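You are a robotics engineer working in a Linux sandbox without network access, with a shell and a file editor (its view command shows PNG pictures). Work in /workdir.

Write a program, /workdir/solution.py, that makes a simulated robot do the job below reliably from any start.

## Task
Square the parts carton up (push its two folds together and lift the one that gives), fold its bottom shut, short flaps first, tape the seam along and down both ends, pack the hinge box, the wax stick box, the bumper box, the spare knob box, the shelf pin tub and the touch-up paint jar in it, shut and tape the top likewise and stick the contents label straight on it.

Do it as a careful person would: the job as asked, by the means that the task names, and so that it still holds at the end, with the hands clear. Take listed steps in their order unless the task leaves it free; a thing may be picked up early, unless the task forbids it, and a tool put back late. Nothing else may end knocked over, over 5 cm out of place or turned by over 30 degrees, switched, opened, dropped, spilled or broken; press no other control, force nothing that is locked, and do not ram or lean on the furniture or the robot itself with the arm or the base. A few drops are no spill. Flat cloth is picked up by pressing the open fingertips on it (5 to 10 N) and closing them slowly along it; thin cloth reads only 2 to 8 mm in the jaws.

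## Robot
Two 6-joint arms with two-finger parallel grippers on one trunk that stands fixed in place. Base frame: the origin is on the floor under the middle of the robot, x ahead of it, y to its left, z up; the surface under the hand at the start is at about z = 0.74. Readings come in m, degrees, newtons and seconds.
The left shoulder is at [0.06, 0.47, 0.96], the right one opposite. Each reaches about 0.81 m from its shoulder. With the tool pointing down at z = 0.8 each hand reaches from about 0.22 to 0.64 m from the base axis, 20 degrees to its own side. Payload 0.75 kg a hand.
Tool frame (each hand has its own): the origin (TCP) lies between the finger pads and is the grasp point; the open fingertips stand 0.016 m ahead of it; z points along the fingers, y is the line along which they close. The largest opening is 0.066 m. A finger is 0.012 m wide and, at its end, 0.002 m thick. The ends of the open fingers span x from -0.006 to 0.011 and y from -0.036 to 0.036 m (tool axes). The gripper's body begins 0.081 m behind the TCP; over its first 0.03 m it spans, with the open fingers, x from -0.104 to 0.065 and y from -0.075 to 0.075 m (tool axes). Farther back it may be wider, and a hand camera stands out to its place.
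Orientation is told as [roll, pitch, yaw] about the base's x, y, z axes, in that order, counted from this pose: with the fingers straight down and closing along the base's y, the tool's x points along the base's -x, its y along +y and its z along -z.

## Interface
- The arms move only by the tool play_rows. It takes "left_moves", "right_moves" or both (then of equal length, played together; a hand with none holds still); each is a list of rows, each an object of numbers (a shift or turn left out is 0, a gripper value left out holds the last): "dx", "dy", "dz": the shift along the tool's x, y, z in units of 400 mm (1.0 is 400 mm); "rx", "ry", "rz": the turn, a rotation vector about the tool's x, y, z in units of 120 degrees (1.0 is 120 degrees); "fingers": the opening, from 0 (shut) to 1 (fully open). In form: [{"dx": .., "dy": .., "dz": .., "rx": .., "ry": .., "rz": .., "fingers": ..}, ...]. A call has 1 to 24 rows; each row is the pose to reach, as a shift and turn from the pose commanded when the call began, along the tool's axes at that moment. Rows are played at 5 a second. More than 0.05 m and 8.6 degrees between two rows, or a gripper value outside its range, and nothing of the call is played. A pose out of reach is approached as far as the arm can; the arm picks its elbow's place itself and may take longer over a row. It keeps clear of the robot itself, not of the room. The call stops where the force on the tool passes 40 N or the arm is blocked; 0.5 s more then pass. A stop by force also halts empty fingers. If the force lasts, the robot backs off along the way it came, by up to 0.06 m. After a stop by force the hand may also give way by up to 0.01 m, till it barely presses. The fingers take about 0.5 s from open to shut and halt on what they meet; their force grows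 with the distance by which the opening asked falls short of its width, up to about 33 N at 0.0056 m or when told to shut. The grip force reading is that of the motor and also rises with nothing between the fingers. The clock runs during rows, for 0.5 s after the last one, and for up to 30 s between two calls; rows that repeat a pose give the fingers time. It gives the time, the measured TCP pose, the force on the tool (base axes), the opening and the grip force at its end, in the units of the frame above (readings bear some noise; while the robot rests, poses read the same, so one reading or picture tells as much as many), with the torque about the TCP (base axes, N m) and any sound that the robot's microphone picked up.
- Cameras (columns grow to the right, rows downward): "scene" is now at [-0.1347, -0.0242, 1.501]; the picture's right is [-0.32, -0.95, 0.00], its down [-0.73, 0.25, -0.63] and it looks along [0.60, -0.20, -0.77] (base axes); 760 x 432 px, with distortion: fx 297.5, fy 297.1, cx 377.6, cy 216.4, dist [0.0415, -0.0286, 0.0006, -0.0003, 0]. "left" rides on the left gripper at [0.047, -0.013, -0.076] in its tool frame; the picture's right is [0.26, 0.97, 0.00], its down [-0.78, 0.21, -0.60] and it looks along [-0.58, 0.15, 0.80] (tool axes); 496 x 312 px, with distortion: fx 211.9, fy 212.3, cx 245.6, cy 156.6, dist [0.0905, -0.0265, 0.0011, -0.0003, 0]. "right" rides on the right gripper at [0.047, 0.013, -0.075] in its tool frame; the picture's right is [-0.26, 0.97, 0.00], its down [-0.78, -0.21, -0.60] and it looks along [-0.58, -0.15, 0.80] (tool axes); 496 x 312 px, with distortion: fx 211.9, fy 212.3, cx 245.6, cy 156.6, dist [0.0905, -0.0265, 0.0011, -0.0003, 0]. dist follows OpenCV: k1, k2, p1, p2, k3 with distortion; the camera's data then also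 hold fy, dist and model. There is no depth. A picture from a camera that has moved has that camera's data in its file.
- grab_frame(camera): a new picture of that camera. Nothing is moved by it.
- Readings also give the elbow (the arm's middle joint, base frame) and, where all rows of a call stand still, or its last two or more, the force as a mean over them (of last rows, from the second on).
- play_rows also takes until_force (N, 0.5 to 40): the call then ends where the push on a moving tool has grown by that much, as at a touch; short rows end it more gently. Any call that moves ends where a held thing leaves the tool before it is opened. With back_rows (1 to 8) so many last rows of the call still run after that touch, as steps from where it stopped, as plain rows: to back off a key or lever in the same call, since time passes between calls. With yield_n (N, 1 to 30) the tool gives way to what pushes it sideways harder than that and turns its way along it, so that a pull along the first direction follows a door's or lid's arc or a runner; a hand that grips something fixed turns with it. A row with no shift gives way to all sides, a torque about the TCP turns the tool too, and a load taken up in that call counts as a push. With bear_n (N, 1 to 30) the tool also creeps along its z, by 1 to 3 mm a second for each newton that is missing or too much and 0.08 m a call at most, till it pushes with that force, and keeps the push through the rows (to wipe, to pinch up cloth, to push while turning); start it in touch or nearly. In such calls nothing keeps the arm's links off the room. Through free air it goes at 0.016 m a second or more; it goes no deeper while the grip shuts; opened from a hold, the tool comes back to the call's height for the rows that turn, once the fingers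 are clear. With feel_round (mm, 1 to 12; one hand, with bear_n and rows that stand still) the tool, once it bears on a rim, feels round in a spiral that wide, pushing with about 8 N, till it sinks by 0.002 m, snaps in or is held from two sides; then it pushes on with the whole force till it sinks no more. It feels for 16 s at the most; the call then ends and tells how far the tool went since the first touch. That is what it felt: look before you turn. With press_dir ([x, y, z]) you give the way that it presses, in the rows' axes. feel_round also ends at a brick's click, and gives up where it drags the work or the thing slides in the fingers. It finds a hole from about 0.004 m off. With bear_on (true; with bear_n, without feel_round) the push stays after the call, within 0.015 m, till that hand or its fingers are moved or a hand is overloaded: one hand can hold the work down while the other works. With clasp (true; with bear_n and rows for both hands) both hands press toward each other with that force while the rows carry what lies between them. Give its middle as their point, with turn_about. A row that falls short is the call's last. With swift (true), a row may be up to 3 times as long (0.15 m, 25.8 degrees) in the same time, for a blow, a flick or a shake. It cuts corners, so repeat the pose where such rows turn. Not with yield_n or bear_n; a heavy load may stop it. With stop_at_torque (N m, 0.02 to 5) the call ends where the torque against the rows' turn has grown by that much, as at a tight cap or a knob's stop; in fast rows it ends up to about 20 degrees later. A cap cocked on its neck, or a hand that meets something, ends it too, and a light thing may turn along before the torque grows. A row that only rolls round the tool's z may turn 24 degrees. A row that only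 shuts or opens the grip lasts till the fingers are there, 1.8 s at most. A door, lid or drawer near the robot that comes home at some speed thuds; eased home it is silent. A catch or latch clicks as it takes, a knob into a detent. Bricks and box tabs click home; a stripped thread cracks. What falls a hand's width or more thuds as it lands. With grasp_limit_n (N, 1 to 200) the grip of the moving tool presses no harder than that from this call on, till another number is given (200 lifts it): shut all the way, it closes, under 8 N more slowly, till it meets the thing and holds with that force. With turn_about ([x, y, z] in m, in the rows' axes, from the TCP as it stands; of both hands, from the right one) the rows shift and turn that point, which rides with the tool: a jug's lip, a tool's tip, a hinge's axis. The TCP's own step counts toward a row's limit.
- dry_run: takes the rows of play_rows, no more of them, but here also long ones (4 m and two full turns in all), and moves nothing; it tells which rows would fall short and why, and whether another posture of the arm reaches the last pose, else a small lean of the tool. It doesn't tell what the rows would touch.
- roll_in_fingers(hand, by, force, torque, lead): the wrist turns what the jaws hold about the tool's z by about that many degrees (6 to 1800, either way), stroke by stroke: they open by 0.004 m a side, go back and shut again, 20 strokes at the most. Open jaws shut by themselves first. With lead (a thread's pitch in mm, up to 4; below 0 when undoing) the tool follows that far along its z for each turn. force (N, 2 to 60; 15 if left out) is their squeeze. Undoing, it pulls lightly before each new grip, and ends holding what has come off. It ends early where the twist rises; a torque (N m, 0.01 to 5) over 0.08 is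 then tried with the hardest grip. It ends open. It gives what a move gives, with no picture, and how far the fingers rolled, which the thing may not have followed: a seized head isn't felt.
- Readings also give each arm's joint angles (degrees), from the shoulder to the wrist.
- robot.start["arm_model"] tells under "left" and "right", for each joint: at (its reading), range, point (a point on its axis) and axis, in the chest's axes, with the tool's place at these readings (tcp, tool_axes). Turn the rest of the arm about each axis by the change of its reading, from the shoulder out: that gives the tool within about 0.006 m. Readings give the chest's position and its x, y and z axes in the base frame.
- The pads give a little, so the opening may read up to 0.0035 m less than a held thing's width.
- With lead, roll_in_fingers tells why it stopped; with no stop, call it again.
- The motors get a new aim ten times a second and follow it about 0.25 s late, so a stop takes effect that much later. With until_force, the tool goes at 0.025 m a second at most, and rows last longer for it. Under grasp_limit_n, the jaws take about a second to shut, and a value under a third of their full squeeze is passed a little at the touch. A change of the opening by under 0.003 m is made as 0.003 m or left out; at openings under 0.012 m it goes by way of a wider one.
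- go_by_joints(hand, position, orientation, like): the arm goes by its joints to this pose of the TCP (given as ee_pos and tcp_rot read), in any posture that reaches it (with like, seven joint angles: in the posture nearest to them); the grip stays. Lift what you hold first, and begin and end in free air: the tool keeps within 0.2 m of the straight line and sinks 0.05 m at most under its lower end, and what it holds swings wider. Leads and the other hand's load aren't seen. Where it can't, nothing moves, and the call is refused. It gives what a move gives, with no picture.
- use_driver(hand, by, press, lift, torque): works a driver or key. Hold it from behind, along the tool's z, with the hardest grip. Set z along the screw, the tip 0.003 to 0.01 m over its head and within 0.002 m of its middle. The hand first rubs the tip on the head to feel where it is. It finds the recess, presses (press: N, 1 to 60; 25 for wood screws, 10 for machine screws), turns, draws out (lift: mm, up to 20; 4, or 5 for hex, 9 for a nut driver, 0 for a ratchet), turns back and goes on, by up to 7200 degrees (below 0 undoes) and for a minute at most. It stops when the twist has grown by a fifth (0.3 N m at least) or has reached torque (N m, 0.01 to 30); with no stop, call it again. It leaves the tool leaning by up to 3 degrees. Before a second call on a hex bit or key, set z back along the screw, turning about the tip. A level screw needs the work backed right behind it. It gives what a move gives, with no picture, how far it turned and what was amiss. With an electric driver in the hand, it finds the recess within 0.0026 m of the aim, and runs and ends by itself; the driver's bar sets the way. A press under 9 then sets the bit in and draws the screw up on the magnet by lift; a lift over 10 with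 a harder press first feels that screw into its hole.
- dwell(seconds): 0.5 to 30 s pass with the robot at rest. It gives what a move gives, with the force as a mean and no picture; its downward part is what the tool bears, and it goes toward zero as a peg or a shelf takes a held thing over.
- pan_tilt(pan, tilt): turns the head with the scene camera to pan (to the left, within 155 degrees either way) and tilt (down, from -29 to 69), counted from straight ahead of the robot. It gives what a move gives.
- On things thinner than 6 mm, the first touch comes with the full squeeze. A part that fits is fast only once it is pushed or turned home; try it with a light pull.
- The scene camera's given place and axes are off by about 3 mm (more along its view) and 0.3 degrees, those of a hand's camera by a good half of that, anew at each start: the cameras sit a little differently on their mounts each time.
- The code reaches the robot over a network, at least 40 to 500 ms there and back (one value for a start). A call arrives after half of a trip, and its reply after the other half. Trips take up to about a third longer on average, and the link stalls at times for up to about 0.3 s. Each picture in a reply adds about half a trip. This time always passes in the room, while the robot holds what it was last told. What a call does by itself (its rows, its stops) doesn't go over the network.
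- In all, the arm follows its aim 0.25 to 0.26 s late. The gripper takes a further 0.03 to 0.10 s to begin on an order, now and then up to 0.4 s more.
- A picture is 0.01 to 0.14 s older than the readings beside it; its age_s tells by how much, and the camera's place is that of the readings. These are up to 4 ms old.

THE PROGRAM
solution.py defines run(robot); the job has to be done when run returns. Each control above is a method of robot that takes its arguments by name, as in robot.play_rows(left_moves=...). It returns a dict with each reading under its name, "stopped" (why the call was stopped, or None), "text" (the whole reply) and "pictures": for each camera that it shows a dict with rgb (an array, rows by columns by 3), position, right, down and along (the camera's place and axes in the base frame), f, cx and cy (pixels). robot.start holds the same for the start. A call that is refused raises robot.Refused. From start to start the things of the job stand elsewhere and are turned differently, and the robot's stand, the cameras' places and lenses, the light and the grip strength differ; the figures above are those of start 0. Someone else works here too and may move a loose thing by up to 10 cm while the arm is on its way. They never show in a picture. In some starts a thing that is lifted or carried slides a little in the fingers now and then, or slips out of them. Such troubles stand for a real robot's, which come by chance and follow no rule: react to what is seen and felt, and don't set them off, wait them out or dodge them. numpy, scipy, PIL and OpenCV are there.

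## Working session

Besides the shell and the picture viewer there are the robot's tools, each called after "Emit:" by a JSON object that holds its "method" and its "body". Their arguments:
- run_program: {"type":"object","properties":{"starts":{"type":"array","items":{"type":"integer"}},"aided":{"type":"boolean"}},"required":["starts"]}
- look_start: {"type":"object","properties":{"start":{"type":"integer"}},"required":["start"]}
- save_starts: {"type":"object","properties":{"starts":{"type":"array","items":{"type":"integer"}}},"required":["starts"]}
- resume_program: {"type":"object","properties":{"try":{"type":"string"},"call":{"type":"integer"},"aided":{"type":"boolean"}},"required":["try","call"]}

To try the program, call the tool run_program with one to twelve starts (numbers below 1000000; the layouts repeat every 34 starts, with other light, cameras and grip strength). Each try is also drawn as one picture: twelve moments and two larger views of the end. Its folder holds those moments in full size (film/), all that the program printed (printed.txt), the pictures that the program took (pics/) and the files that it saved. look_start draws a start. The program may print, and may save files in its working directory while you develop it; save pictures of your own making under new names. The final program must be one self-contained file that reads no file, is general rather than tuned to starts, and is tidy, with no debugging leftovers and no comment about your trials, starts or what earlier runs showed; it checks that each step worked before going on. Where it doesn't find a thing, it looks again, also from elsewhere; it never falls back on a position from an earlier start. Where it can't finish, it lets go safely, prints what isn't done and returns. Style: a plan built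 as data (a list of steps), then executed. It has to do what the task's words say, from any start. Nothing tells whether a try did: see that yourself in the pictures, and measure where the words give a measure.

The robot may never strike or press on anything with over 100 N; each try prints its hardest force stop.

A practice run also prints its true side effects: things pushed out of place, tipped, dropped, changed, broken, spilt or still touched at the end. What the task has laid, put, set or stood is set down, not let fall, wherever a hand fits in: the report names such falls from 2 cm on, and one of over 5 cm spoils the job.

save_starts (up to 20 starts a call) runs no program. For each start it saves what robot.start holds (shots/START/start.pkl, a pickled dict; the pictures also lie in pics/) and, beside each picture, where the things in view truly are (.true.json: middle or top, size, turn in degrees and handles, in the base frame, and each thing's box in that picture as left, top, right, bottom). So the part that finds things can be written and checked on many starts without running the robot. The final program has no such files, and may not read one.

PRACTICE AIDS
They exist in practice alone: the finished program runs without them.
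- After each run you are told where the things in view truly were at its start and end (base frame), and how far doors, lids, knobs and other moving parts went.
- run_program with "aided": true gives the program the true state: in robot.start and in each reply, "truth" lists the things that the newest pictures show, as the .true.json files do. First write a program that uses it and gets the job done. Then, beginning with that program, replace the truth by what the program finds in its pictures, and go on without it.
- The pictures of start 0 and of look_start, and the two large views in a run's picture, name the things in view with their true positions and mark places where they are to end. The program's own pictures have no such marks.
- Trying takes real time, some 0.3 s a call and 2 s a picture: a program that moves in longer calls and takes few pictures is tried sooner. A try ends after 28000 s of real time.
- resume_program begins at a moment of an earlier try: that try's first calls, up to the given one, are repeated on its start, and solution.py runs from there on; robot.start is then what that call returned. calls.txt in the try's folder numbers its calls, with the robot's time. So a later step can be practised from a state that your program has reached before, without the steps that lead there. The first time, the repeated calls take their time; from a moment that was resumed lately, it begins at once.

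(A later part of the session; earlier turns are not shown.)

Emit:
{"method": "run_program", "body": {"starts": [34,35,36,37,38,39,40,41,43,45,51,53], "aided": true}}

```text
start 34: the program ran to its end; ended at 1994 s after 902 calls; force stops 2, the hardest at 40 N; side effects: none; picture: runs/088_start34/film.png
truly, at the start (base frame, m): parts carton middle [0.47, -0.26, 0.742], turned -90.0 degrees; hinge box middle [0.308, 0.049, 0.76], turned 97.0 degrees; parts carton inside top [0.425, -0.26, 0.828], turned -90.0 degrees; wax stick box middle [0.345, -0.045, 0.751], turned -89.0 degrees; bumper box middle [0.424, 0.112, 0.75], turned 159.0 degrees; spare knob box middle [0.42, -0.045, 0.76], turned -89.0 degrees; shelf pin tub middle [0.502, 0.003, 0.757], turned 146.0 degrees; touch-up paint jar middle [0.414, 0.019, 0.761], turned -159.0 degrees; contents label middle [0.59, 0.005, 0.815], turned -90.0 degrees; parts carton left bottom flap middle [0.38, -0.225, 0.749], turned to 0.0 degrees (shut 90.0, open 0.0); parts carton front bottom flap middle [0.376, -0.26, 0.742], turned to 0.0 degrees (shut 90.0, open 0.0); parts carton left wall middle [0.47, -0.225, 0.749], turned to 2.0 degrees (shut 90.0, open 0.0); parts carton back bottom flap middle [0.376, -0.43, 0.752], turned to 0.0 degrees (shut 90.0, open 0.0); green light lead middle [0.396, 0.22, 0.743]; parts carton left top flap middle [0.56, -0.225, 0.749], turned to 0.0 degrees (shut 90.0, open 0.0); parts carton back wall middle [0.47, -0.43, 0.752], turned to 178.0 degrees (shut 90.0, open 0.0)
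truly, at the end (base frame, m): parts carton middle [0.46, -0.085, 0.792], turned -66.0 degrees; contents label middle [0.421, -0.103, 0.845], turned -157.0 degrees; red tape gun middle [0.494, -0.694, 0.769], turned 9.0 degrees
truly, parts that move: parts carton left bottom flap turns from 90 (shut) to 0 (open) degrees: 0 at the start, 0 to 138.3 on the way, 89.7 at the end; parts carton front bottom flap turns from 90 (shut) to 0 (open) degrees: 0 at the start, 0 to 90.3 on the way, 90 at the end; parts carton left wall turns from 90 (shut) to 0 (open) degrees: 2 at the start, 2 to 135 on the way, 89.9 at the end; parts carton back bottom flap turns from 90 (shut) to 0 (open) degrees: 0 at the start, 0 to 90.3 on the way, 90 at the end; parts carton left top flap turns from 90 (shut) to 0 (open) degrees: 0 at the start, 0 to 138.7 on the way, 90 at the end; parts carton back wall turns from 90 (shut) to 0 (open) degrees: 178 at the start, 45 to 178 on the way, 90.1 at the end; parts carton front top flap turns from 90 (shut) to 0 (open) degrees: 0 at the start, -1.5 to 90.3 on the way, 90.3 at the end; parts carton back top flap turns from 90 (shut) to 0 (open) degrees: 0 at the start, 0 to 90.3 on the way, 89.7 at the end

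start 35: the program ran to its end; ended at 2180 s after 1036 calls; force stops 0; side effects: none; picture: runs/088_start35/film.png
truly, at the start (base frame, m): parts carton middle [0.466, -0.309, 0.742], turned -62.0 degrees; hinge box middle [0.331, 0.101, 0.76], turned -93.0 degrees; parts carton inside top [0.427, -0.329, 0.828], turned -62.0 degrees; wax stick box middle [0.362, -0.093, 0.751], turned -116.0 degrees; bumper box middle [0.477, 0.041, 0.75], turned -142.0 degrees; spare knob box middle [0.464, -0.087, 0.76], turned 4.0 degrees; shelf pin tub middle [0.549, -0.093, 0.757], turned -83.0 degrees; touch-up paint jar middle [0.561, -0.023, 0.761], turned -80.0 degrees; contents label middle [0.592, 0.083, 0.815], turned -89.0 degrees; parts carton left bottom flap middle [0.37, -0.32, 0.749], turned to 0.0 degrees (shut 90.0, open 0.0); parts carton front bottom flap middle [0.383, -0.353, 0.742], turned to 0.0 degrees (shut 90.0, open 0.0); parts carton left wall middle [0.449, -0.277, 0.749], turned to 2.0 degrees (shut 90.0, open 0.0); parts carton back bottom flap middle [0.463, -0.503, 0.752], turned to 0.0 degrees (shut 90.0, open 0.0); green light lead middle [0.396, 0.22, 0.743]; parts carton back wall middle [0.546, -0.458, 0.752], turned to 178.0 degrees (shut 90.0, open 0.0); parts carton left top flap middle [0.529, -0.235, 0.749], turned to 0.0 degrees (shut 90.0, open 0.0)
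truly, at the end (base frame, m): parts carton middle [0.468, -0.101, 0.792], turned -64.0 degrees; contents label middle [0.431, -0.122, 0.845], turned -155.0 degrees; red tape gun middle [0.467, -0.7, 0.769], turned 7.0 degrees
truly, parts that move: parts carton left bottom flap turns from 90 (shut) to 0 (open) degrees: 0 at the start, 0 to 138.6 on the way, 89.7 at the end; parts carton front bottom flap turns from 90 (shut) to 0 (open) degrees: 0 at the start, -1.7 to 90.3 on the way, 90 at the end; parts carton left wall turns from 90 (shut) to 0 (open) degrees: 2 at the start, 2 to 135 on the way, 89.8 at the end; parts carton back bottom flap turns from 90 (shut) to 0 (open) degrees: 0 at the start, -2.8 to 90.3 on the way, 90 at the end; parts carton back wall turns from 90 (shut) to 0 (open) degrees: 178 at the start, 45 to 178 on the way, 90.2 at the end; parts carton left top flap turns from 90 (shut) to 0 (open) degrees: 0 at the start, 0 to 138.3 on the way, 90 at the end; parts carton front top flap turns from 90 (shut) to 0 (open) degrees: 0 at the start, -0.8 to 90.3 on the way, 90.3 at the end; parts carton right bottom flap turns from 90 (shut) to 0 (open) degrees: -0 at the start, -0 to 139.5 on the way, 89.7 at the end

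start 36: the program ran to its end; ended at 1699 s after 897 calls; force stops 1, the hardest at 44 N; side effects: none; picture: runs/088_start36/film.png
truly, at the start (base frame, m): parts carton middle [0.39, -0.347, 0.742], turned -68.0 degrees; hinge box middle [0.29, 0.003, 0.76], turned 63.0 degrees; parts carton inside top [0.349, -0.364, 0.828], turned -68.0 degrees; wax stick box middle [0.263, -0.143, 0.751], turned -90.0 degrees; bumper box middle [0.389, 0.055, 0.75], turned -90.0 degrees; spare knob box middle [0.538, -0.135, 0.76], turned -159.0 degrees; shelf pin tub middle [0.356, -0.123, 0.757], turned -175.0 degrees; touch-up paint jar middle [0.435, -0.099, 0.761], turned 123.0 degrees; contents label middle [0.551, 0.021, 0.815], turned -109.0 degrees; green light lead middle [0.346, 0.17, 0.743]; green plug middle [0.456, 0.122, 0.747], turned -90.0 degrees; parts carton back bottom flap middle [0.367, -0.54, 0.752], turned to 0.0 degrees (shut 90.0, open 0.0); parts carton front bottom flap middle [0.303, -0.383, 0.742], turned to 0.0 degrees (shut 90.0, open 0.0); parts carton left bottom flap middle [0.293, -0.349, 0.749], turned to 0.0 degrees (shut 90.0, open 0.0); parts carton back wall middle [0.454, -0.504, 0.752], turned to 178.0 degrees (shut 90.0, open 0.0); label feeder middle [0.576, 0.012, 0.777], turned -109.0 degrees
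truly, at the end (base frame, m): parts carton middle [0.46, -0.054, 0.792], turned -66.0 degrees; contents label middle [0.422, -0.071, 0.845], turned -157.0 degrees; red tape gun middle [0.497, -0.727, 0.769], turned 10.0 degrees
truly, parts that move: parts carton back bottom flap turns from 90 (shut) to 0 (open) degrees: 0 at the start, 0 to 90.3 on the way, 90 at the end; parts carton front bottom flap turns from 90 (shut) to 0 (open) degrees: 0 at the start, 0 to 90.3 on the way, 90 at the end; parts carton left bottom flap turns from 90 (shut) to 0 (open) degrees: 0 at the start, 0 to 138.7 on the way, 89.7 at the end; parts carton back wall turns from 90 (shut) to 0 (open) degrees: 178 at the start, 45 to 178 on the way, 90.1 at the end; parts carton left top flap turns from 90 (shut) to 0 (open) degrees: 0 at the start, 0 to 139 on the way, 90 at the end; parts carton left wall turns from 90 (shut) to 0 (open) degrees: 2 at the start, 2 to 135 on the way, 89.9 at the end; parts carton front top flap turns from 90 (shut) to 0 (open) degrees: 0 at the start, -0.8 to 90.3 on the way, 90.3 at the end; parts carton back top flap turns from 90 (shut) to 0 (open) degrees: 0 at the start, 0 to 90.3 on the way, 89.8 at the end

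start 37: the program ran to its end; ended at 1112 s after 534 calls; force stops 0; side effects: none; picture: runs/088_start37/film.png
truly, at the start (base frame, m): parts carton middle [0.449, -0.255, 0.742], turned -81.0 degrees; hinge box middle [0.359, 0.121, 0.76], turned 151.0 degrees; parts carton inside top [0.405, -0.262, 0.828], turned -81.0 degrees; wax stick box middle [0.354, -0.054, 0.751], turned -24.0 degrees; bumper box middle [0.462, 0.157, 0.75], turned 173.0 degrees; spare knob box middle [0.498, 0.023, 0.76], turned 178.0 degrees; shelf pin tub middle [0.567, 0.223, 0.757], turned -2.0 degrees; touch-up paint jar middle [0.418, 0.033, 0.761], turned 138.0 degrees; contents label middle [0.576, 0.072, 0.815], turned -94.0 degrees; parts carton left wall middle [0.443, -0.22, 0.749], turned to 2.0 degrees (shut 90.0, open 0.0); parts carton left bottom flap middle [0.354, -0.234, 0.749], turned to 0.0 degrees (shut 90.0, open 0.0); parts carton front bottom flap middle [0.356, -0.269, 0.742], turned to 0.0 degrees (shut 90.0, open 0.0); parts carton left top flap middle [0.532, -0.206, 0.749], turned to 0.0 degrees (shut 90.0, open 0.0); parts carton front top flap middle [0.541, -0.24, 0.742], turned to 0.0 degrees (shut 90.0, open 0.0); parts carton back wall middle [0.475, -0.422, 0.752], turned to 178.0 degrees (shut 90.0, open 0.0); parts carton back bottom flap middle [0.382, -0.437, 0.752], turned to 0.0 degrees (shut 90.0, open 0.0)
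truly, at the end (base frame, m): spare knob box middle [0.431, 0.552, 0.76], turned 180.0 degrees; touch-up paint jar middle [0.445, 0.361, 0.761], turned 138.0 degrees; contents label middle [0.576, 0.072, 0.815], turned -94.0 degrees; blue plug middle [0.506, 0.407, 0.747], turned -90.0 degrees; green light lead middle [0.396, 0.27, 0.743]; green plug middle [0.506, 0.318, 0.747], turned -90.0 degrees
truly, parts that move: parts carton left wall turns from 90 (shut) to 0 (open) degrees: 2 at the start, 2 to 135 on the way, 89.8 at the end; parts carton left bottom flap turns from 90 (shut) to 0 (open) degrees: 0 at the start, 0 to 138.4 on the way, 87.4 at the end; parts carton front bottom flap turns from 90 (shut) to 0 (open) degrees: 0 at the start, 0 to 90.3 on the way, 43.1 at the end; parts carton left top flap turns from 90 (shut) to 0 (open) degrees: 0 at the start, 0 to 0 on the way, 0 at the end; parts carton front top flap turns from 90 (shut) to 0 (open) degrees: 0 at the start, -0.1 to 1 on the way, 1 at the end; parts carton back wall turns from 90 (shut) to 0 (open) degrees: 178 at the start, 45 to 178 on the way, 90.2 at the end; parts carton back bottom flap turns from 90 (shut) to 0 (open) degrees: 0 at the start, 0 to 90.3 on the way, 52.2 at the end; parts carton right bottom flap turns from 90 (shut) to 0 (open) degrees: -0 at the start, -0 to 139.3 on the way, 87.5 at the end
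FAILED tape the bottom

start 38: the program ran to its end; ended at 1659 s after 878 calls; force stops 0; side effects: none; picture: runs/088_start38/film.png
truly, at the start (base frame, m): parts carton middle [0.47, -0.31, 0.742], turned -90.0 degrees; hinge box middle [0.373, 0.029, 0.76], turned -73.0 degrees; parts carton inside top [0.425, -0.31, 0.828], turned -90.0 degrees; wax stick box middle [0.345, -0.095, 0.751], turned -89.0 degrees; bumper box middle [0.428, -0.076, 0.75], turned 118.0 degrees; spare knob box middle [0.573, -0.153, 0.76], turned -88.0 degrees; shelf pin tub middle [0.459, 0.076, 0.757], turned 95.0 degrees; touch-up paint jar middle [0.495, -0.095, 0.761], turned -90.0 degrees; contents label middle [0.59, -0.045, 0.815], turned -90.0 degrees; green light lead middle [0.396, 0.17, 0.743]; parts carton left bottom flap middle [0.38, -0.275, 0.749], turned to 0.0 degrees (shut 90.0, open 0.0); green plug middle [0.506, 0.122, 0.747], turned -90.0 degrees; parts carton front bottom flap middle [0.376, -0.31, 0.742], turned to 0.0 degrees (shut 90.0, open 0.0); parts carton left wall middle [0.47, -0.275, 0.749], turned to 2.0 degrees (shut 90.0, open 0.0); parts carton back bottom flap middle [0.376, -0.48, 0.752], turned to 0.0 degrees (shut 90.0, open 0.0); label feeder middle [0.616, -0.045, 0.777], turned -90.0 degrees
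truly, at the end (base frame, m): parts carton middle [0.46, -0.085, 0.792], turned -66.0 degrees; contents label middle [0.424, -0.101, 0.845], turned -157.0 degrees; red tape gun middle [0.49, -0.737, 0.769], turned 9.0 degrees
truly, parts that move: parts carton left bottom flap turns from 90 (shut) to 0 (open) degrees: 0 at the start, 0 to 139 on the way, 89.7 at the end; parts carton front bottom flap turns from 90 (shut) to 0 (open) degrees: 0 at the start, 0 to 90.3 on the way, 90 at the end; parts carton left wall turns from 90 (shut) to 0 (open) degrees: 2 at the start, 2 to 135 on the way, 89.9 at the end; parts carton back bottom flap turns from 90 (shut) to 0 (open) degrees: 0 at the start, 0 to 90.3 on the way, 90 at the end; parts carton left top flap turns from 90 (shut) to 0 (open) degrees: 0 at the start, 0 to 138.9 on the way, 90 at the end; parts carton back wall turns from 90 (shut) to 0 (open) degrees: 178 at the start, 45 to 178 on the way, 90.1 at the end; parts carton back top flap turns from 90 (shut) to 0 (open) degrees: 0 at the start, -0.5 to 90.3 on the way, 89.8 at the end; parts carton right bottom flap turns from 90 (shut) to 0 (open) degrees: -0 at the start, -0 to 139.3 on the way, 89.7 at the end

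start 39: the program ran to its end; ended at 963 s after 396 calls; force stops 0; side effects: none; picture: runs/088_start39/film.png
truly, at the start (base frame, m): parts carton middle [0.435, -0.283, 0.742], turned -98.0 degrees; hinge box middle [0.349, 0.115, 0.76], turned 85.0 degrees; parts carton inside top [0.391, -0.276, 0.828], turned -98.0 degrees; wax stick box middle [0.358, -0.03, 0.751], turned 105.0 degrees; bumper box middle [0.633, 0.078, 0.75], turned 10.0 degrees; spare knob box middle [0.427, -0.01, 0.76], turned 77.0 degrees; shelf pin tub middle [0.508, 0.094, 0.757], turned 37.0 degrees; touch-up paint jar middle [0.442, 0.076, 0.761], turned 1.0 degrees; contents label middle [0.52, -0.04, 0.815], turned -107.0 degrees; parts carton left bottom flap middle [0.351, -0.235, 0.749], turned to 0.0 degrees (shut 90.0, open 0.0); parts carton front bottom flap middle [0.342, -0.269, 0.742], turned to 0.0 degrees (shut 90.0, open 0.0); parts carton left wall middle [0.44, -0.248, 0.749], turned to 2.0 degrees (shut 90.0, open 0.0); green light lead middle [0.396, 0.22, 0.743]; label feeder middle [0.545, -0.047, 0.777], turned -107.0 degrees; green plug middle [0.506, 0.172, 0.747], turned -90.0 degrees; parts carton left top flap middle [0.529, -0.261, 0.749], turned to 0.0 degrees (shut 90.0, open 0.0)
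truly, at the end (base frame, m): parts carton middle [0.349, -0.277, 0.742], turned -86.0 degrees; bumper box middle [0.399, 0.594, 0.75], turned 0.0 degrees; contents label middle [0.52, -0.04, 0.815], turned -107.0 degrees; parts carton right bottom flap middle [0.273, -0.488, 0.745], turned to -0.0 degrees (shut 90.0, open 0.0); parts carton back bottom flap middle [0.267, -0.453, 0.752], turned to 0.0 degrees (shut 90.0, open 0.0); green light lead middle [0.396, 0.22, 0.743]; parts carton back wall middle [0.36, -0.447, 0.752], turned to 178.0 degrees (shut 90.0, open 0.0); green plug middle [0.506, 0.268, 0.747], turned -90.0 degrees
truly, parts that move: parts carton left bottom flap turns from 90 (shut) to 0 (open) degrees: 0 at the start, 0 to 0 on the way, 0 at the end; parts carton front bottom flap turns from 90 (shut) to 0 (open) degrees: 0 at the start, 0 to 0.1 on the way, 0.1 at the end; parts carton left wall turns from 90 (shut) to 0 (open) degrees: 2 at the start, 2 to 2 on the way, 2 at the end; parts carton left top flap turns from 90 (shut) to 0 (open) degrees: 0 at the start, 0 to 0 on the way, 0 at the end; parts carton back bottom flap turns from 90 (shut) to 0 (open) degrees: 0 at the start, 0 to 0 on the way, 0 at the end; parts carton back wall turns from 90 (shut) to 0 (open) degrees: 178 at the start, 178 to 178 on the way, 178 at the end; parts carton front top flap turns from 90 (shut) to 0 (open) degrees: 0 at the start, 0 to 0.1 on the way, 0.1 at the end; parts carton back top flap turns from 90 (shut) to 0 (open) degrees: 0 at the start, 0 to 0 on the way, 0 at the end
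FAILED square the carton up

start 40: the program ran to its end; ended at 1737 s after 885 calls; force stops 0; side effects: none; picture: runs/088_start40/film.png
truly, at the start (base frame, m): hinge box middle [0.341, 0.087, 0.76], turned -66.0 degrees; parts carton inside top [0.488, -0.267, 0.828], turned -110.0 degrees; wax stick box middle [0.333, -0.062, 0.751], turned -92.0 degrees; bumper box middle [0.603, 0.121, 0.75], turned -176.0 degrees; spare knob box middle [0.496, -0.095, 0.76], turned 170.0 degrees; shelf pin tub middle [0.423, 0.069, 0.757], turned 5.0 degrees; touch-up paint jar middle [0.402, -0.037, 0.761], turned 156.0 degrees; contents label middle [0.505, 0.017, 0.815], turned -95.0 degrees; parts carton back bottom flap middle [0.383, -0.409, 0.752], turned to 0.0 degrees (shut 90.0, open 0.0); parts carton back wall middle [0.471, -0.442, 0.752], turned to 178.0 degrees (shut 90.0, open 0.0); parts carton front bottom flap middle [0.442, -0.25, 0.742], turned to 0.0 degrees (shut 90.0, open 0.0); parts carton left bottom flap middle [0.458, -0.219, 0.749], turned to 0.0 degrees (shut 90.0, open 0.0); parts carton left wall middle [0.542, -0.25, 0.749], turned to 2.0 degrees (shut 90.0, open 0.0); parts carton back top flap middle [0.559, -0.475, 0.752], turned to 0.0 degrees (shut 90.0, open 0.0); label feeder middle [0.531, 0.014, 0.777], turned -95.0 degrees; parts carton front top flap middle [0.618, -0.316, 0.742], turned to 0.0 degrees (shut 90.0, open 0.0)
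truly, at the end (base frame, m): parts carton middle [0.443, -0.052, 0.792], turned -64.0 degrees; contents label middle [0.406, -0.071, 0.845], turned -155.0 degrees
truly, parts that move: parts carton back bottom flap turns from 90 (shut) to 0 (open) degrees: 0 at the start, 0 to 90.3 on the way, 90 at the end; parts carton back wall turns from 90 (shut) to 0 (open) degrees: 178 at the start, 45 to 178 on the way, 90.2 at the end; parts carton front bottom flap turns from 90 (shut) to 0 (open) degrees: 0 at the start, 0 to 90.3 on the way, 90 at the end; parts carton left bottom flap turns from 90 (shut) to 0 (open) degrees: 0 at the start, 0 to 139 on the way, 89.7 at the end; parts carton left wall turns from 90 (shut) to 0 (open) degrees: 2 at the start, 2 to 135 on the way, 89.8 at the end; parts carton back top flap turns from 90 (shut) to 0 (open) degrees: 0 at the start, -0.2 to 90.3 on the way, 89.8 at the end; parts carton front top flap turns from 90 (shut) to 0 (open) degrees: 0 at the start, -0.7 to 90.3 on the way, 90.3 at the end; parts carton right bottom flap turns from 90 (shut) to 0 (open) degrees: -0 at the start, -0 to 139.6 on the way, 89.7 at the end

start 41: the program ran to its end; ended at 1008 s after 499 calls; force stops 0; side effects: spares tape gun on the floor; picture: runs/088_start41/film.png
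truly, at the start (base frame, m): hinge box middle [0.346, 0.117, 0.76], turned -99.0 degrees; parts carton inside top [0.476, -0.187, 0.828], turned -102.0 degrees; wax stick box middle [0.365, 0.006, 0.751], turned -98.0 degrees; bumper box middle [0.516, 0.2, 0.75], turned 85.0 degrees; spare knob box middle [0.429, 0.208, 0.76], turned 62.0 degrees; shelf pin tub middle [0.509, 0.083, 0.757], turned -179.0 degrees; touch-up paint jar middle [0.46, 0.002, 0.761], turned -169.0 degrees; contents label middle [0.601, 0.053, 0.815], turned -88.0 degrees; parts carton back wall middle [0.484, -0.362, 0.752], turned to 178.0 degrees (shut 90.0, open 0.0); parts carton back bottom flap middle [0.392, -0.343, 0.752], turned to 0.0 degrees (shut 90.0, open 0.0); parts carton back top flap middle [0.576, -0.381, 0.752], turned to 0.0 degrees (shut 90.0, open 0.0); parts carton front bottom flap middle [0.427, -0.177, 0.742], turned to 0.0 degrees (shut 90.0, open 0.0); parts carton left wall middle [0.526, -0.161, 0.749], turned to 2.0 degrees (shut 90.0, open 0.0); parts carton left bottom flap middle [0.438, -0.143, 0.749], turned to 0.0 degrees (shut 90.0, open 0.0); parts carton front top flap middle [0.611, -0.215, 0.742], turned to 0.0 degrees (shut 90.0, open 0.0); parts carton left top flap middle [0.614, -0.18, 0.749], turned to 0.0 degrees (shut 90.0, open 0.0)
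truly, at the end (base frame, m): parts carton middle [0.302, -0.169, 0.876], turned -61.0 degrees; touch-up paint jar middle [0.403, 0.501, 0.761], turned -149.0 degrees; contents label middle [0.601, 0.053, 0.815], turned -88.0 degrees
truly, parts that move: parts carton back wall turns from 90 (shut) to 0 (open) degrees: 178 at the start, 45 to 178 on the way, 90.1 at the end; parts carton back bottom flap turns from 90 (shut) to 0 (open) degrees: 0 at the start, 0 to 90.3 on the way, 90.3 at the end; parts carton back top flap turns from 90 (shut) to 0 (open) degrees: 0 at the start, -0.6 to 1.3 on the way, -0.3 at the end; parts carton front bottom flap turns from 90 (shut) to 0 (open) degrees: 0 at the start, 0 to 90.4 on the way, 90.4 at the end; parts carton left wall turns from 90 (shut) to 0 (open) degrees: 2 at the start, 2 to 135 on the way, 89.8 at the end; parts carton left bottom flap turns from 90 (shut) to 0 (open) degrees: 0 at the start, 0 to 138.5 on the way, 92 at the end; parts carton front top flap turns from 90 (shut) to 0 (open) degrees: 0 at the start, 0 to 1 on the way, 0.9 at the end; parts carton left top flap turns from 90 (shut) to 0 (open) degrees: 0 at the start, 0 to 0 on the way, 0 at the end
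FAILED tape the bottom

start 43: the program ran to its end; ended at 1750 s after 832 calls; force stops 0; side effects: none; picture: runs/088_start43/film.png
truly, at the start (base frame, m): parts carton middle [0.467, -0.19, 0.742], turned -64.0 degrees; hinge box middle [0.395, 0.152, 0.76], turned 113.0 degrees; parts carton inside top [0.427, -0.209, 0.828], turned -64.0 degrees; wax stick box middle [0.366, 0.036, 0.751], turned -116.0 degrees; bumper box middle [0.518, 0.173, 0.75], turned 123.0 degrees; spare knob box middle [0.445, -0.003, 0.76], turned -128.0 degrees; shelf pin tub middle [0.599, 0.261, 0.757], turned 0.0 degrees; touch-up paint jar middle [0.521, 0.08, 0.761], turned 71.0 degrees; contents label middle [0.641, 0.088, 0.815], turned -102.0 degrees; parts carton left bottom flap middle [0.371, -0.198, 0.749], turned to 0.0 degrees (shut 90.0, open 0.0); parts carton front bottom flap middle [0.383, -0.231, 0.742], turned to 0.0 degrees (shut 90.0, open 0.0); parts carton left wall middle [0.452, -0.158, 0.749], turned to 2.0 degrees (shut 90.0, open 0.0); green light lead middle [0.396, 0.32, 0.743]; green plug middle [0.506, 0.272, 0.747], turned -90.0 degrees; parts carton back bottom flap middle [0.458, -0.384, 0.752], turned to 0.0 degrees (shut 90.0, open 0.0); parts carton left top flap middle [0.533, -0.119, 0.749], turned to 0.0 degrees (shut 90.0, open 0.0)
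truly, at the end (base frame, m): parts carton middle [0.436, -0.143, 0.792], turned -72.0 degrees; hinge box middle [0.31, -0.188, 0.765], turned 107.0 degrees; wax stick box middle [0.333, -0.095, 0.758], turned 108.0 degrees; bumper box middle [0.376, -0.256, 0.757], turned 107.0 degrees; spare knob box middle [0.32, -0.181, 0.805], turned -162.0 degrees; shelf pin tub middle [0.401, -0.185, 0.763], turned -71.0 degrees; touch-up paint jar middle [0.385, -0.144, 0.765], turned -1.0 degrees; contents label middle [0.641, 0.088, 0.815], turned -102.0 degrees; blue light lead middle [0.396, 0.505, 0.743]; green light lead middle [0.396, 0.32, 0.743]; green plug middle [0.506, 0.368, 0.747], turned -90.0 degrees; green plug middle [0.506, 0.272, 0.747], turned -90.0 degrees
truly, parts that move: parts carton left bottom flap turns from 90 (shut) to 0 (open) degrees: 0 at the start, 0 to 138.9 on the way, 89.7 at the end; parts carton front bottom flap turns from 90 (shut) to 0 (open) degrees: 0 at the start, 0 to 90.3 on the way, 90 at the end; parts carton left wall turns from 90 (shut) to 0 (open) degrees: 2 at the start, 2 to 135 on the way, 89.7 at the end; parts carton back bottom flap turns from 90 (shut) to 0 (open) degrees: 0 at the start, 0 to 90.3 on the way, 90 at the end; parts carton left top flap turns from 90 (shut) to 0 (open) degrees: 0 at the start, 0 to 138.7 on the way, 87.7 at the end; parts carton front top flap turns from 90 (shut) to 0 (open) degrees: 0 at the start, -0.8 to 90.3 on the way, 52.3 at the end; parts carton back wall turns from 90 (shut) to 0 (open) degrees: 178 at the start, 45 to 178 on the way, 90.3 at the end; parts carton right bottom flap turns from 90 (shut) to 0 (open) degrees: -0 at the start, -0 to 139.5 on the way, 89.7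 at the end
FAILED tape the top

start 45: the program ran to its end; ended at 1777 s after 955 calls; force stops 4, the hardest at 59 N; side effects: none; picture: runs/088_start45/film.png
truly, at the start (base frame, m): parts carton middle [0.463, -0.179, 0.742], turned -68.0 degrees; hinge box middle [0.357, 0.073, 0.76], turned -64.0 degrees; parts carton inside top [0.421, -0.196, 0.828], turned -68.0 degrees; wax stick box middle [0.376, -0.01, 0.751], turned -3.0 degrees; bumper box middle [0.404, 0.21, 0.75], turned 38.0 degrees; spare knob box middle [0.515, 0.104, 0.76], turned -21.0 degrees; shelf pin tub middle [0.588, 0.246, 0.757], turned -167.0 degrees; touch-up paint jar middle [0.52, 0.017, 0.761], turned 59.0 degrees; contents label middle [0.644, 0.086, 0.815], turned -108.0 degrees; green light lead middle [0.396, 0.32, 0.743]; parts carton left bottom flap middle [0.366, -0.18, 0.749], turned to 0.0 degrees (shut 90.0, open 0.0); green plug middle [0.506, 0.272, 0.747], turned -90.0 degrees; parts carton front bottom flap middle [0.376, -0.214, 0.742], turned to 0.0 degrees (shut 90.0, open 0.0); parts carton left wall middle [0.449, -0.147, 0.749], turned to 2.0 degrees (shut 90.0, open 0.0); green plug middle [0.506, 0.368, 0.747], turned -90.0 degrees; parts carton left top flap middle [0.533, -0.113, 0.749], turned to 0.0 degrees (shut 90.0, open 0.0)
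truly, at the end (base frame, m): parts carton middle [0.46, -0.055, 0.792], turned -66.0 degrees; red tape gun middle [0.518, -0.574, 0.769], turned -10.0 degrees
truly, parts that move: parts carton left bottom flap turns from 90 (shut) to 0 (open) degrees: 0 at the start, 0 to 138.7 on the way, 89.7 at the end; parts carton front bottom flap turns from 90 (shut) to 0 (open) degrees: 0 at the start, 0 to 90.3 on the way, 90 at the end; parts carton left wall turns from 90 (shut) to 0 (open) degrees: 2 at the start, 2 to 135 on the way, 89.8 at the end; parts carton left top flap turns from 90 (shut) to 0 (open) degrees: 0 at the start, 0 to 138.7 on the way, 90 at the end; parts carton front top flap turns from 90 (shut) to 0 (open) degrees: 0 at the start, -1 to 90.3 on the way, 90.3 at the end; parts carton back bottom flap turns from 90 (shut) to 0 (open) degrees: 0 at the start, 0 to 90.3 on the way, 90 at the end; parts carton back wall turns from 90 (shut) to 0 (open) degrees: 178 at the start, 45 to 178 on the way, 90.2 at the end; parts carton right bottom flap turns from 90 (shut) to 0 (open) degrees: -0 at the start, -0 to 139.3 on the way, 89.7 at the end

start 51: the program ran to its end; ended at 2023 s after 919 calls; force stops 0; side effects: none; picture: runs/088_start51/film.png
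truly, at the start (base frame, m): hinge box middle [0.33, -0.02, 0.76], turned -93.0 degrees; parts carton inside top [0.466, -0.269, 0.828], turned -112.0 degrees; wax stick box middle [0.446, -0.047, 0.751], turned 76.0 degrees; bumper box middle [0.403, 0.096, 0.75], turned -109.0 degrees; spare knob box middle [0.486, 0.122, 0.76], turned 6.0 degrees; shelf pin tub middle [0.591, -0.104, 0.757], turned -70.0 degrees; touch-up paint jar middle [0.512, 0.004, 0.761], turned 174.0 degrees; contents label middle [0.597, 0.027, 0.815], turned -79.0 degrees; parts carton left bottom flap middle [0.437, -0.22, 0.749], turned to 0.0 degrees (shut 90.0, open 0.0); parts carton front bottom flap middle [0.42, -0.251, 0.742], turned to 0.0 degrees (shut 90.0, open 0.0); parts carton left wall middle [0.52, -0.254, 0.749], turned to 2.0 degrees (shut 90.0, open 0.0); parts carton back bottom flap middle [0.356, -0.408, 0.752], turned to 0.0 degrees (shut 90.0, open 0.0); parts carton back wall middle [0.443, -0.443, 0.752], turned to 178.0 degrees (shut 90.0, open 0.0); parts carton left top flap middle [0.603, -0.288, 0.749], turned to 0.0 degrees (shut 90.0, open 0.0); parts carton front top flap middle [0.594, -0.322, 0.742], turned to 0.0 degrees (shut 90.0, open 0.0); green light lead middle [0.396, 0.22, 0.743]
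truly, at the end (base frame, m): parts carton middle [0.477, -0.091, 0.792], turned -66.0 degrees; hinge box middle [0.35, -0.151, 0.765], turned 118.0 degrees; parts carton inside top [0.398, -0.127, 0.748], turned -66.0 degrees; wax stick box middle [0.372, -0.112, 0.757], turned -62.0 degrees; bumper box middle [0.427, -0.21, 0.757], turned 115.0 degrees; spare knob box middle [0.361, -0.145, 0.805], turned -66.0 degrees; shelf pin tub middle [0.447, -0.146, 0.764], turned -151.0 degrees; touch-up paint jar middle [0.429, -0.094, 0.766], turned 127.0 degrees; contents label middle [0.597, 0.027, 0.815], turned -79.0 degrees; blue light lead middle [0.396, 0.405, 0.743]; blue plug middle [0.506, 0.357, 0.747], turned -90.0 degrees; green light lead middle [0.396, 0.22, 0.743]; green plug middle [0.506, 0.268, 0.747], turned -90.0 degrees; red tape gun middle [0.482, -0.688, 0.769], turned -7.0 degrees
truly, parts that move: parts carton left bottom flap turns from 90 (shut) to 0 (open) degrees: 0 at the start, 0 to 138.7 on the way, 89.7 at the end; parts carton front bottom flap turns from 90 (shut) to 0 (open) degrees: 0 at the start, 0 to 90.3 on the way, 90 at the end; parts carton left wall turns from 90 (shut) to 0 (open) degrees: 2 at the start, 2 to 135 on the way, 90.8 at the end; parts carton back bottom flap turns from 90 (shut) to 0 (open) degrees: 0 at the start, 0 to 90.3 on the way, 90 at the end; parts carton back wall turns from 90 (shut) to 0 (open) degrees: 178 at the start, 45 to 178 on the way, 89.2 at the end; parts carton left top flap turns from 90 (shut) to 0 (open) degrees: 0 at the start, 0 to 139.2 on the way, 84.6 at the end; parts carton front top flap turns from 90 (shut) to 0 (open) degrees: 0 at the start, -2.6 to 9.9 on the way, 1.1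 at the end; parts carton right bottom flap turns from 90 (shut) to 0 (open) degrees: -0 at the start, -0 to 139.8 on the way, 89.7 at the end
FAILED fold the top shut, short flaps first

start 53: the program ran to its end; ended at 2095 s after 920 calls; force stops 0; side effects: none; picture: runs/088_start53/film.png
truly, at the start (base frame, m): parts carton middle [0.409, -0.161, 0.742], turned -89.0 degrees; hinge box middle [0.349, 0.135, 0.76], turned 8.0 degrees; parts carton inside top [0.364, -0.162, 0.828], turned -89.0 degrees; wax stick box middle [0.392, 0.019, 0.751], turned 49.0 degrees; bumper box middle [0.605, 0.265, 0.75], turned -19.0 degrees; spare knob box middle [0.433, 0.163, 0.76], turned -79.0 degrees; shelf pin tub middle [0.525, 0.179, 0.757], turned 83.0 degrees; touch-up paint jar middle [0.486, 0.052, 0.761], turned -14.0 degrees; contents label middle [0.599, 0.057, 0.815], turned -80.0 degrees; parts carton left bottom flap middle [0.319, -0.127, 0.749], turned to 0.0 degrees (shut 90.0, open 0.0); parts carton front bottom flap middle [0.315, -0.162, 0.742], turned to 0.0 degrees (shut 90.0, open 0.0); parts carton left wall middle [0.408, -0.126, 0.749], turned to 2.0 degrees (shut 90.0, open 0.0); parts carton back bottom flap middle [0.317, -0.332, 0.752], turned to 0.0 degrees (shut 90.0, open 0.0); parts carton left top flap middle [0.498, -0.125, 0.749], turned to 0.0 degrees (shut 90.0, open 0.0); green light lead middle [0.396, 0.32, 0.743]; parts carton front top flap middle [0.503, -0.16, 0.742], turned to 0.0 degrees (shut 90.0, open 0.0)
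truly, at the end (base frame, m): parts carton middle [0.47, -0.062, 0.792], turned -60.0 degrees; contents label middle [0.436, -0.083, 0.845], turned -151.0 degrees; red tape gun middle [0.521, -0.552, 0.769], turned -8.0 degrees
truly, parts that move: parts carton left bottom flap turns from 90 (shut) to 0 (open) degrees: 0 at the start, 0 to 137.4 on the way, 89.7 at the end; parts carton front bottom flap turns from 90 (shut) to 0 (open) degrees: 0 at the start, 0 to 90.3 on the way, 90 at the end; parts carton left wall turns from 90 (shut) to 0 (open) degrees: 2 at the start, 2 to 135 on the way, 89.8 at the end; parts carton back bottom flap turns from 90 (shut) to 0 (open) degrees: 0 at the start, 0 to 90.3 on the way, 90 at the end; parts carton left top flap turns from 90 (shut) to 0 (open) degrees: 0 at the start, 0 to 139.1 on the way, 90 at the end; parts carton front top flap turns from 90 (shut) to 0 (open) degrees: 0 at the start, -2.1 to 90.3 on the way, 90.3 at the end; parts carton back wall turns from 90 (shut) to 0 (open) degrees: 178 at the start, 45 to 178 on the way, 90.2 at the end; parts carton back top flap turns from 90 (shut) to 0 (open) degrees: 0 at the start, -0.1 to 90.3 on the way, 89.8 at the end
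```

```bash
cd /workdir; for n in 34 35 36 37 38 39 40 41 43 45 51 53; do echo "=== $n"; grep -n -E "^(Trouble|FAILED|INJECT|Looking)|stopped in|REFUSED" runs/088_start$n/log.txt | cut -c1-170 | uniq -f1 | head -14; done
```

```text
=== 34
75:   >> 199 ['stopped in row 5 (left hand): the force on the tool passed its limit at 40 N (the readings are from after the stop); the commanded pose is now the mea']
87:Trouble: the carton does not stay open
108:   >> 238 ['stopped in row 5 (left hand): the force on the tool passed its limit at 40 N (the readings are from after the stop); the commanded pose is now the mea']
120:Trouble: the carton does not stay open
306:   >> REFUSED 529 go_by_joints it found no way there; nothing moved [ 49.  -5.   0. 118.  60.  13. -46.] [-47.  -5. 139. -78. -11.  48.]
=== 35
182:INJECT ('lift', 1)
190:Trouble: the tape gun has turned in the fingers
=== 36
89:   >> 259 ['stopped in row 10 (right hand): the force on the tool passed its limit at 44 N (the readings are from after the stop); the commanded pose is now the m']
=== 37
157:INJECT ('start', 1)
185:   >> 397 ['heard: thud', 'stopped in row 5 (right hand): the held thing left the tool; the commanded pose is now the measured one']
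186:Trouble: something slipped out of the right hand
212:Trouble: the tape does not run along the whole seam and down both ends
235:Trouble: the tape gun is not back in its place
271:Trouble: cannot find the tape gun
282:Trouble: the tape gun is not back in its place
296:FAILED 11
=== 38
69:   >> REFUSED 214 go_by_joints it found no way there; nothing moved [ 50.  47.   0.  62. 111. -12.  95.] [ 42.  49.  59.  86.  12. 100.]
=== 39
91:Trouble: the flat carton does not slide to its place
198:FAILED 8
=== 40
=== 41
198:INJECT ('end', 1)
200:Trouble: something slipped out of the right hand
213:Trouble: cannot find the tape gun
307:FAILED 11
=== 43
371:INJECT ('start', 2)
372:Trouble: something slipped out of the right hand
401:Trouble: the tape gun is not back in its place
444:FAILED 21
=== 45
60:   >> 158 ['stopped in row 5 (left hand): the held thing left the tool; the commanded pose is now the measured one']
61:Trouble: something slipped out of the left hand
98:   >> 225 ['stopped in row 10 (right hand): the force on the tool passed its limit at 43 N (the readings are from after the stop); the commanded pose is now the m']
216:   >> REFUSED 396 go_by_joints it found no way there; nothing moved [  53.   12.    0.   74.   46.   13. -122.] [  64.   11.   74.   68.  -16. -119.]
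382:INJECT ('lift', 2)
384:   >> REFUSED 700 go_by_joints it found no way there; nothing moved [ -3.  11.   0. 114. -50.  -8.  14.] [  3.  16. 111. -49.  13. -28.]
393:Trouble: the tape gun has turned in the fingers
398:   >> 732 ['stopped in row 9 (right hand): the force on the tool passed its limit at 46 N (the readings are from after the stop); the commanded pose is now the me']
400:   >> 733 ['stopped in row 5 (right hand): the force on the tool passed its limit at 59 N (the readings are from after the stop); the commanded pose is now the me']
401:   >> 735 ['stopped in row 6 (right hand): the force on the tool passed its limit at 49 N (the readings are from after the stop); the commanded pose is now the me']
439:   >> REFUSED 795 go_by_joints it found no way there; nothing moved [ -3.  10.   0. 114. -50.  -8.  14.] [  2.  15. 111. -49.  13. -28.]
=== 51
200:Trouble: the tape does not run along the whole seam and down both ends
405:Trouble: the long flaps jam
470:FAILED 20
=== 53
198:Trouble: the tape does not run along the whole seam and down both ends
302:Trouble: the fingers missed the wax stick box
450:   >> REFUSED 785 go_by_joints it found no way there; nothing moved [ -2.   9.   0. 115. -46.  -9.  24.] [  3.  14. 112. -44.  12. -22.]
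```

```bash
cd /workdir && sed -n 55,135p runs/088_start34/log.txt | cut -c1-170; echo; sed -n 68,100p runs/088_start39/log.txt | cut -c1-170
```

```text
#145 see spare knob box [ 0. -3.] -0 [0.77 0.98]
#148 pick l p[ 0.419 -0.047  0.765] e[-1.  1. -0.] dq[-0.  -0.1  0.3  0.1 -0.2  0.1] F[-2.  3.  1.] o0.0617
  width 0.041
#159 see shelf pin tub [ 4. -1.] 0 [0.85 0.92]
KEEP 6 set the items aside time 341.8 n 159
== 7 set the items aside t=342 real 359
  grip left 0.0095 -20 [  0. -28.   0.] [0.445 0.315 0.74 ] 0
#163 see shelf pin tub [-0. -1.] 0 [0.44 0.85]
#167 pick l p[0.5   0.002 0.758] e[-1.  0. -1.] dq[-0.1 -0.   0.2  0.1  0.1 -0.1] F[-1.  2.  0.] o0.061
  width 0.0386
KEEP 7 set the items aside time 381.6 n 179
== 8 square the carton up t=382 real 391
  best 0.0127 2
  goal [ 0.378 -0.305  0.74 ] -90
#182 see flat carton at [ 0.47  -0.349] -90.0 [0.46 1.  ]
#183 see flat carton at [ 0.47  -0.349] -90.0 [0.46 1.  ]
#185 see flat carton at [ 0.47  -0.348] -90.0 err [ 0. -3.] [0.45 0.98]
#188 see flat carton at [ 0.383 -0.308] -90.1 err [ 1. -4.] [0.44 0.94]
#189 see flat carton at [ 0.383 -0.308] -90.1 err [ 1. -4.] [0.44 0.95]
#194 see flat carton at [ 0.383 -0.308] -90.1 err [ 1. -4.] [0.44 0.96]
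   >> 199 ['stopped in row 5 (left hand): the force on the tool passed its limit at 40 N (the readings are from after the stop); the commanded pose is now the mea']
#200  l p[ 0.396 -0.093  0.756] e[5. 5. 5.] dq[ 0.7 -0.9  0.6  0.8  0.4 -0.5] F[-4. 12.  9.] o0.0
#200  r p[ 0.363 -0.514  0.774] e[  2. -11.   7.] dq[-1.4 -1.8  0.3 -0.3 -0.5  0.6] F[ -1. -12.   2.] o0.0659
#200  C[0.388, -0.224, 0.742] y-90 t0 lw=2 
#202  r p[ 0.36  -0.342  0.919] e[-6. -4. -9.] dq[ 0.4  0.7  0.8 -1.5  0.4  1.1] F[ 4.  2. -0.] o0.0659
#202  C[0.387, -0.228, 0.742] y-90 t0 lw=2 
#203  C[0.387, -0.228, 0.742] y-90 t0 lw=2 
#204  r p[ 0.364 -0.216  0.871] e[-3. -6. -7.] dq[ 0.2  0.5  0.6 -1.6  0.1  1. ] F[ 3.  2. -1.] o0.0659
#204  C[0.387, -0.228, 0.742] y-90 t0 lw=2 
#206  C[0.387, -0.228, 0.742] y-90 t0 lw=2 
#207 see carton at [ 0.369 -0.308] -91.2 sh 65 fl [ 5. 22.] err [-18.   6.  30.] -1.5 sh -22.9 true 0 0 0 [0.78]
#208 see flat carton at [ 0.387 -0.316] -89.6 err [ 0. -3.] [0.43 0.97]
Trouble: the carton does not stay open
#213 see hinge box [ 2. -2.] 4 [0.91 0.95]
#213 see wax stick box [ 1. -2.] -2 [0.48 0.73]
#213 see bumper box [ 3. -0.] -0 [0.7 0.7]
#213 see spare knob box [ 2. -1.] 80 [0.72 0.83]
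#213 see shelf pin tub [ 2. -2.] 0 [0.68 0.89]
#213 see touch-up paint jar [-2. -3.] 0 [0.72 0.9 ]
  best 0.0127 2
  goal [ 0.378 -0.305  0.74 ] -90
#216 see carton at [ 0.397 -0.298] -89.6 sh 48 fl [ 1. -7.] err [10. 14. 50.] -47.3 sh 48.4 true 0 [0.71]
#217 see flat carton at [ 0.387 -0.316] -89.6 [0.43 0.99]
#218 see carton at [ 0.398 -0.298] -89.6 sh 48 fl [ 3. -7.] err [10. 14. 50.] -47.3 sh 48.4 true 0 [0.69]
#219 see flat carton at [ 0.387 -0.316] -89.6 [0.43 0.99]
#221 see carton at [ 0.398 -0.299] -89.4 sh 50 fl [ 2. -8.] err [11. 14. 49.] 0.2 sh -38.0 true 0 0 [0.76]
#222 see flat carton at [ 0.388 -0.316] -89.6 err [ 1. -3.] [0.41 0.97]
#225 see carton at [ 0.392 -0.293] -89.9 sh 50 fl [-2. -8.] err [10. 11. 50.] 0.2 sh -38.2 true 0 0 0 [0.76]
#226 see flat carton at [ 0.381 -0.307] -90.1 err [ 1. -3.] [0.46 0.97]
#227 see carton at [ 0.369 -0.298] -90.0 sh 56 fl [ 0. 17.] err [-12.   6.  42.] 0.1 sh -31.7 true 0 0 0 [0.75]
#228 see flat carton at [ 0.381 -0.307] -90.1 err [ 1. -3.] [0.46 0.97]
#232 see carton at [ 0.391 -0.293] -90.6 sh 50 fl [ 0. -9.] err [10. 12. 50.] -0.3 sh -38.3 true 0 0 0 [0.72]
#233 see flat carton at [ 0.381 -0.307] -90.1 err [ 0. -3.] [0.45 0.96]
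   >> 238 ['stopped in row 5 (left hand): the force on the tool passed its limit at 40 N (the readings are from after the stop); the commanded pose is now the mea']
#239  l p[ 0.392 -0.092  0.757] e[4. 5. 7.] dq[ 0.7 -1.1  0.6  0.7  1.  -0. ] F[-7. 15.  6.] o0.0004
#239  r p[ 0.363 -0.512  0.775] e[  4. -10.   8.] dq[-1.2 -1.7  0.  -0.1 -0.1  0.2] F[ -0. -11.   3.] o0.0659
#239  C[0.385, -0.222, 0.742] y-90 t0 lw=2 
#241  r p[ 0.357 -0.342  0.92 ] e[-7. -5. -7.] dq[ 0.4  0.2  1.1 -1.6  0.4  1. ] F[ 2.  0. -1.] o0.0659
#241  C[0.384, -0.226, 0.742] y-90 t0 lw=2 
#242  C[0.384, -0.226, 0.742] y-90 t0 lw=2 
#243  r p[ 0.36  -0.216  0.872] e[-4. -6. -7.] dq[ 0.4  0.3  0.8 -2.1  0.3  1.6] F[-4. -4. -2.] o0.0659
#243  C[0.384, -0.226, 0.742] y-90 t0 lw=2 
#245  C[0.384, -0.226, 0.742] y-90 t0 lw=2 
#246 see carton at [ 0.366 -0.307] -91.2 sh 64 fl [ 5. 21.] err [-18.   5.  31.] -1.6 sh -23.6 true 0 0 0 [0.78]
#247 see flat carton at [ 0.384 -0.314] -89.6 err [ 0. -3.] [0.43 0.98]
Trouble: the carton does not stay open
#252 see hinge box [ 2. -2.] 4 [0.9  0.95]
#252 see wax stick box [ 1. -1.] -1 [0.38 0.73]
#252 see bumper box [ 4. -0.] -0 [0.7 0.7]
#252 see spare knob box [ 2. -0.] 79 [0.73 0.84]
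#252 see shelf pin tub [ 2. -2.] 0 [0.67 0.88]
#252 see touch-up paint jar [-2. -3.] 0 [0.72 0.89]
  best 0.0127 2
  goal [ 0.378 -0.305  0.74 ] -90
#255 see carton at [ 0.393 -0.298] -90.0 sh 51 fl [ -1. -11.] err [ 9. 13. 47.] -47.6 sh 50.8 true 0 [0.7]
#256 see flat carton at [ 0.384 -0.314] -89.6 [0.42 0.96]
#257 see carton at [ 0.372 -0.304] -89.5 sh 60 fl [ 2. 17.] err [-12.   7.  35.] -47.1 sh 60.1 true 0 [0.68]
#258 see flat carton at [ 0.384 -0.314] -89.6 [0.42 0.96]
#260 see carton at [ 0.394 -0.297] -89.3 sh 49 fl [ 2. -8.] err [ 9. 14. 51.] 0.3 sh -39.0 true 0 0 [0.77]
#261 see flat carton at [ 0.384 -0.314] -89.6 err [ 0. -3.] [0.41 0.95]
#264 see carton at [ 0.39  -0.292] -90.2 sh 50 fl [-1. -9.] err [11. 10. 50.] -0.4 sh -38.1 true 0 0 0 [0.74]

#194 see bumper box [ 2. -0.] -0 [0.88 0.89]
#197 pick l p[0.418 0.097 0.762] e[-0.  0.  2.] dq[ 0.  -0.3  0.1 -0.   0.2  0.2] F[-4.  3. -0.] o0.0596
  width 0.0385
KEEP 7 set the items aside time 437.9 n 208
== 8 square the carton up t=438 real 453
  best 0.0046 326
  goal [ 0.354 -0.365  0.74 ] -84
#211 see flat carton at [ 0.425 -0.368] -98.0 [0.48 0.99]
#212 see flat carton at [ 0.425 -0.368] -98.0 [0.48 0.99]
#214 see flat carton at [ 0.425 -0.368] -98.1 err [ 2. -1.] [0.46 0.98]
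#217 see flat carton at [ 0.364 -0.366] -96.9 err [ 1. -1.] [0.42 0.92]
#218 see flat carton at [ 0.364 -0.366] -97.0 err [ 1. -1.] [0.42 0.91]
#220 see flat carton at [ 0.364 -0.365] -97.0 err [ 1. -1.] [0.43 0.92]
#223 see flat carton at [ 0.358 -0.364] -87.5 err [ 2. -1.] [0.52 1.  ]
#224 see flat carton at [ 0.358 -0.364] -87.5 err [ 2. -1.] [0.52 1.  ]
#226 see flat carton at [ 0.359 -0.364] -87.4 err [ 2. -1.] [0.51 0.99]
#229 see flat carton at [ 0.358 -0.364] -87.4 err [ 2. -1.] [0.52 1.  ]
#230 see flat carton at [ 0.358 -0.364] -87.4 err [ 3. -1.] [0.52 1.  ]
#232 see flat carton at [ 0.358 -0.364] -87.3 err [ 3. -1.] [0.51 0.98]
#235 see flat carton at [ 0.358 -0.364] -87.3 err [ 2. -1.] [0.51 1.  ]
#236 see flat carton at [ 0.358 -0.364] -87.3 err [ 2. -1.] [0.51 1.  ]
#238 see flat carton at [ 0.358 -0.364] -87.3 err [ 2. -1.] [0.51 1.  ]
#241 see flat carton at [ 0.356 -0.364] -87.2 err [ 2. -1.] [0.51 0.99]
Trouble: the flat carton does not slide to its place
#246 see hinge box [ 4. -0.] 3 [0.76 0.92]
#246 see wax stick box [ 3. -0.] 0 [0.62 0.76]
#246 see bumper box [5. 5.] 7 [0.39 0.63]
#246 see spare knob box [5. 1.] -85 [0.81 0.87]
#246 see shelf pin tub [ 4. -0.] 0 [0.83 0.98]
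#246 see touch-up paint jar [ 2. -0.] 0 [0.76 0.94]
  best 0.0046 326
  goal [ 0.354 -0.365  0.74 ] -84
#249 see flat carton at [ 0.356 -0.364] -87.2 [0.54 1.  ]
```

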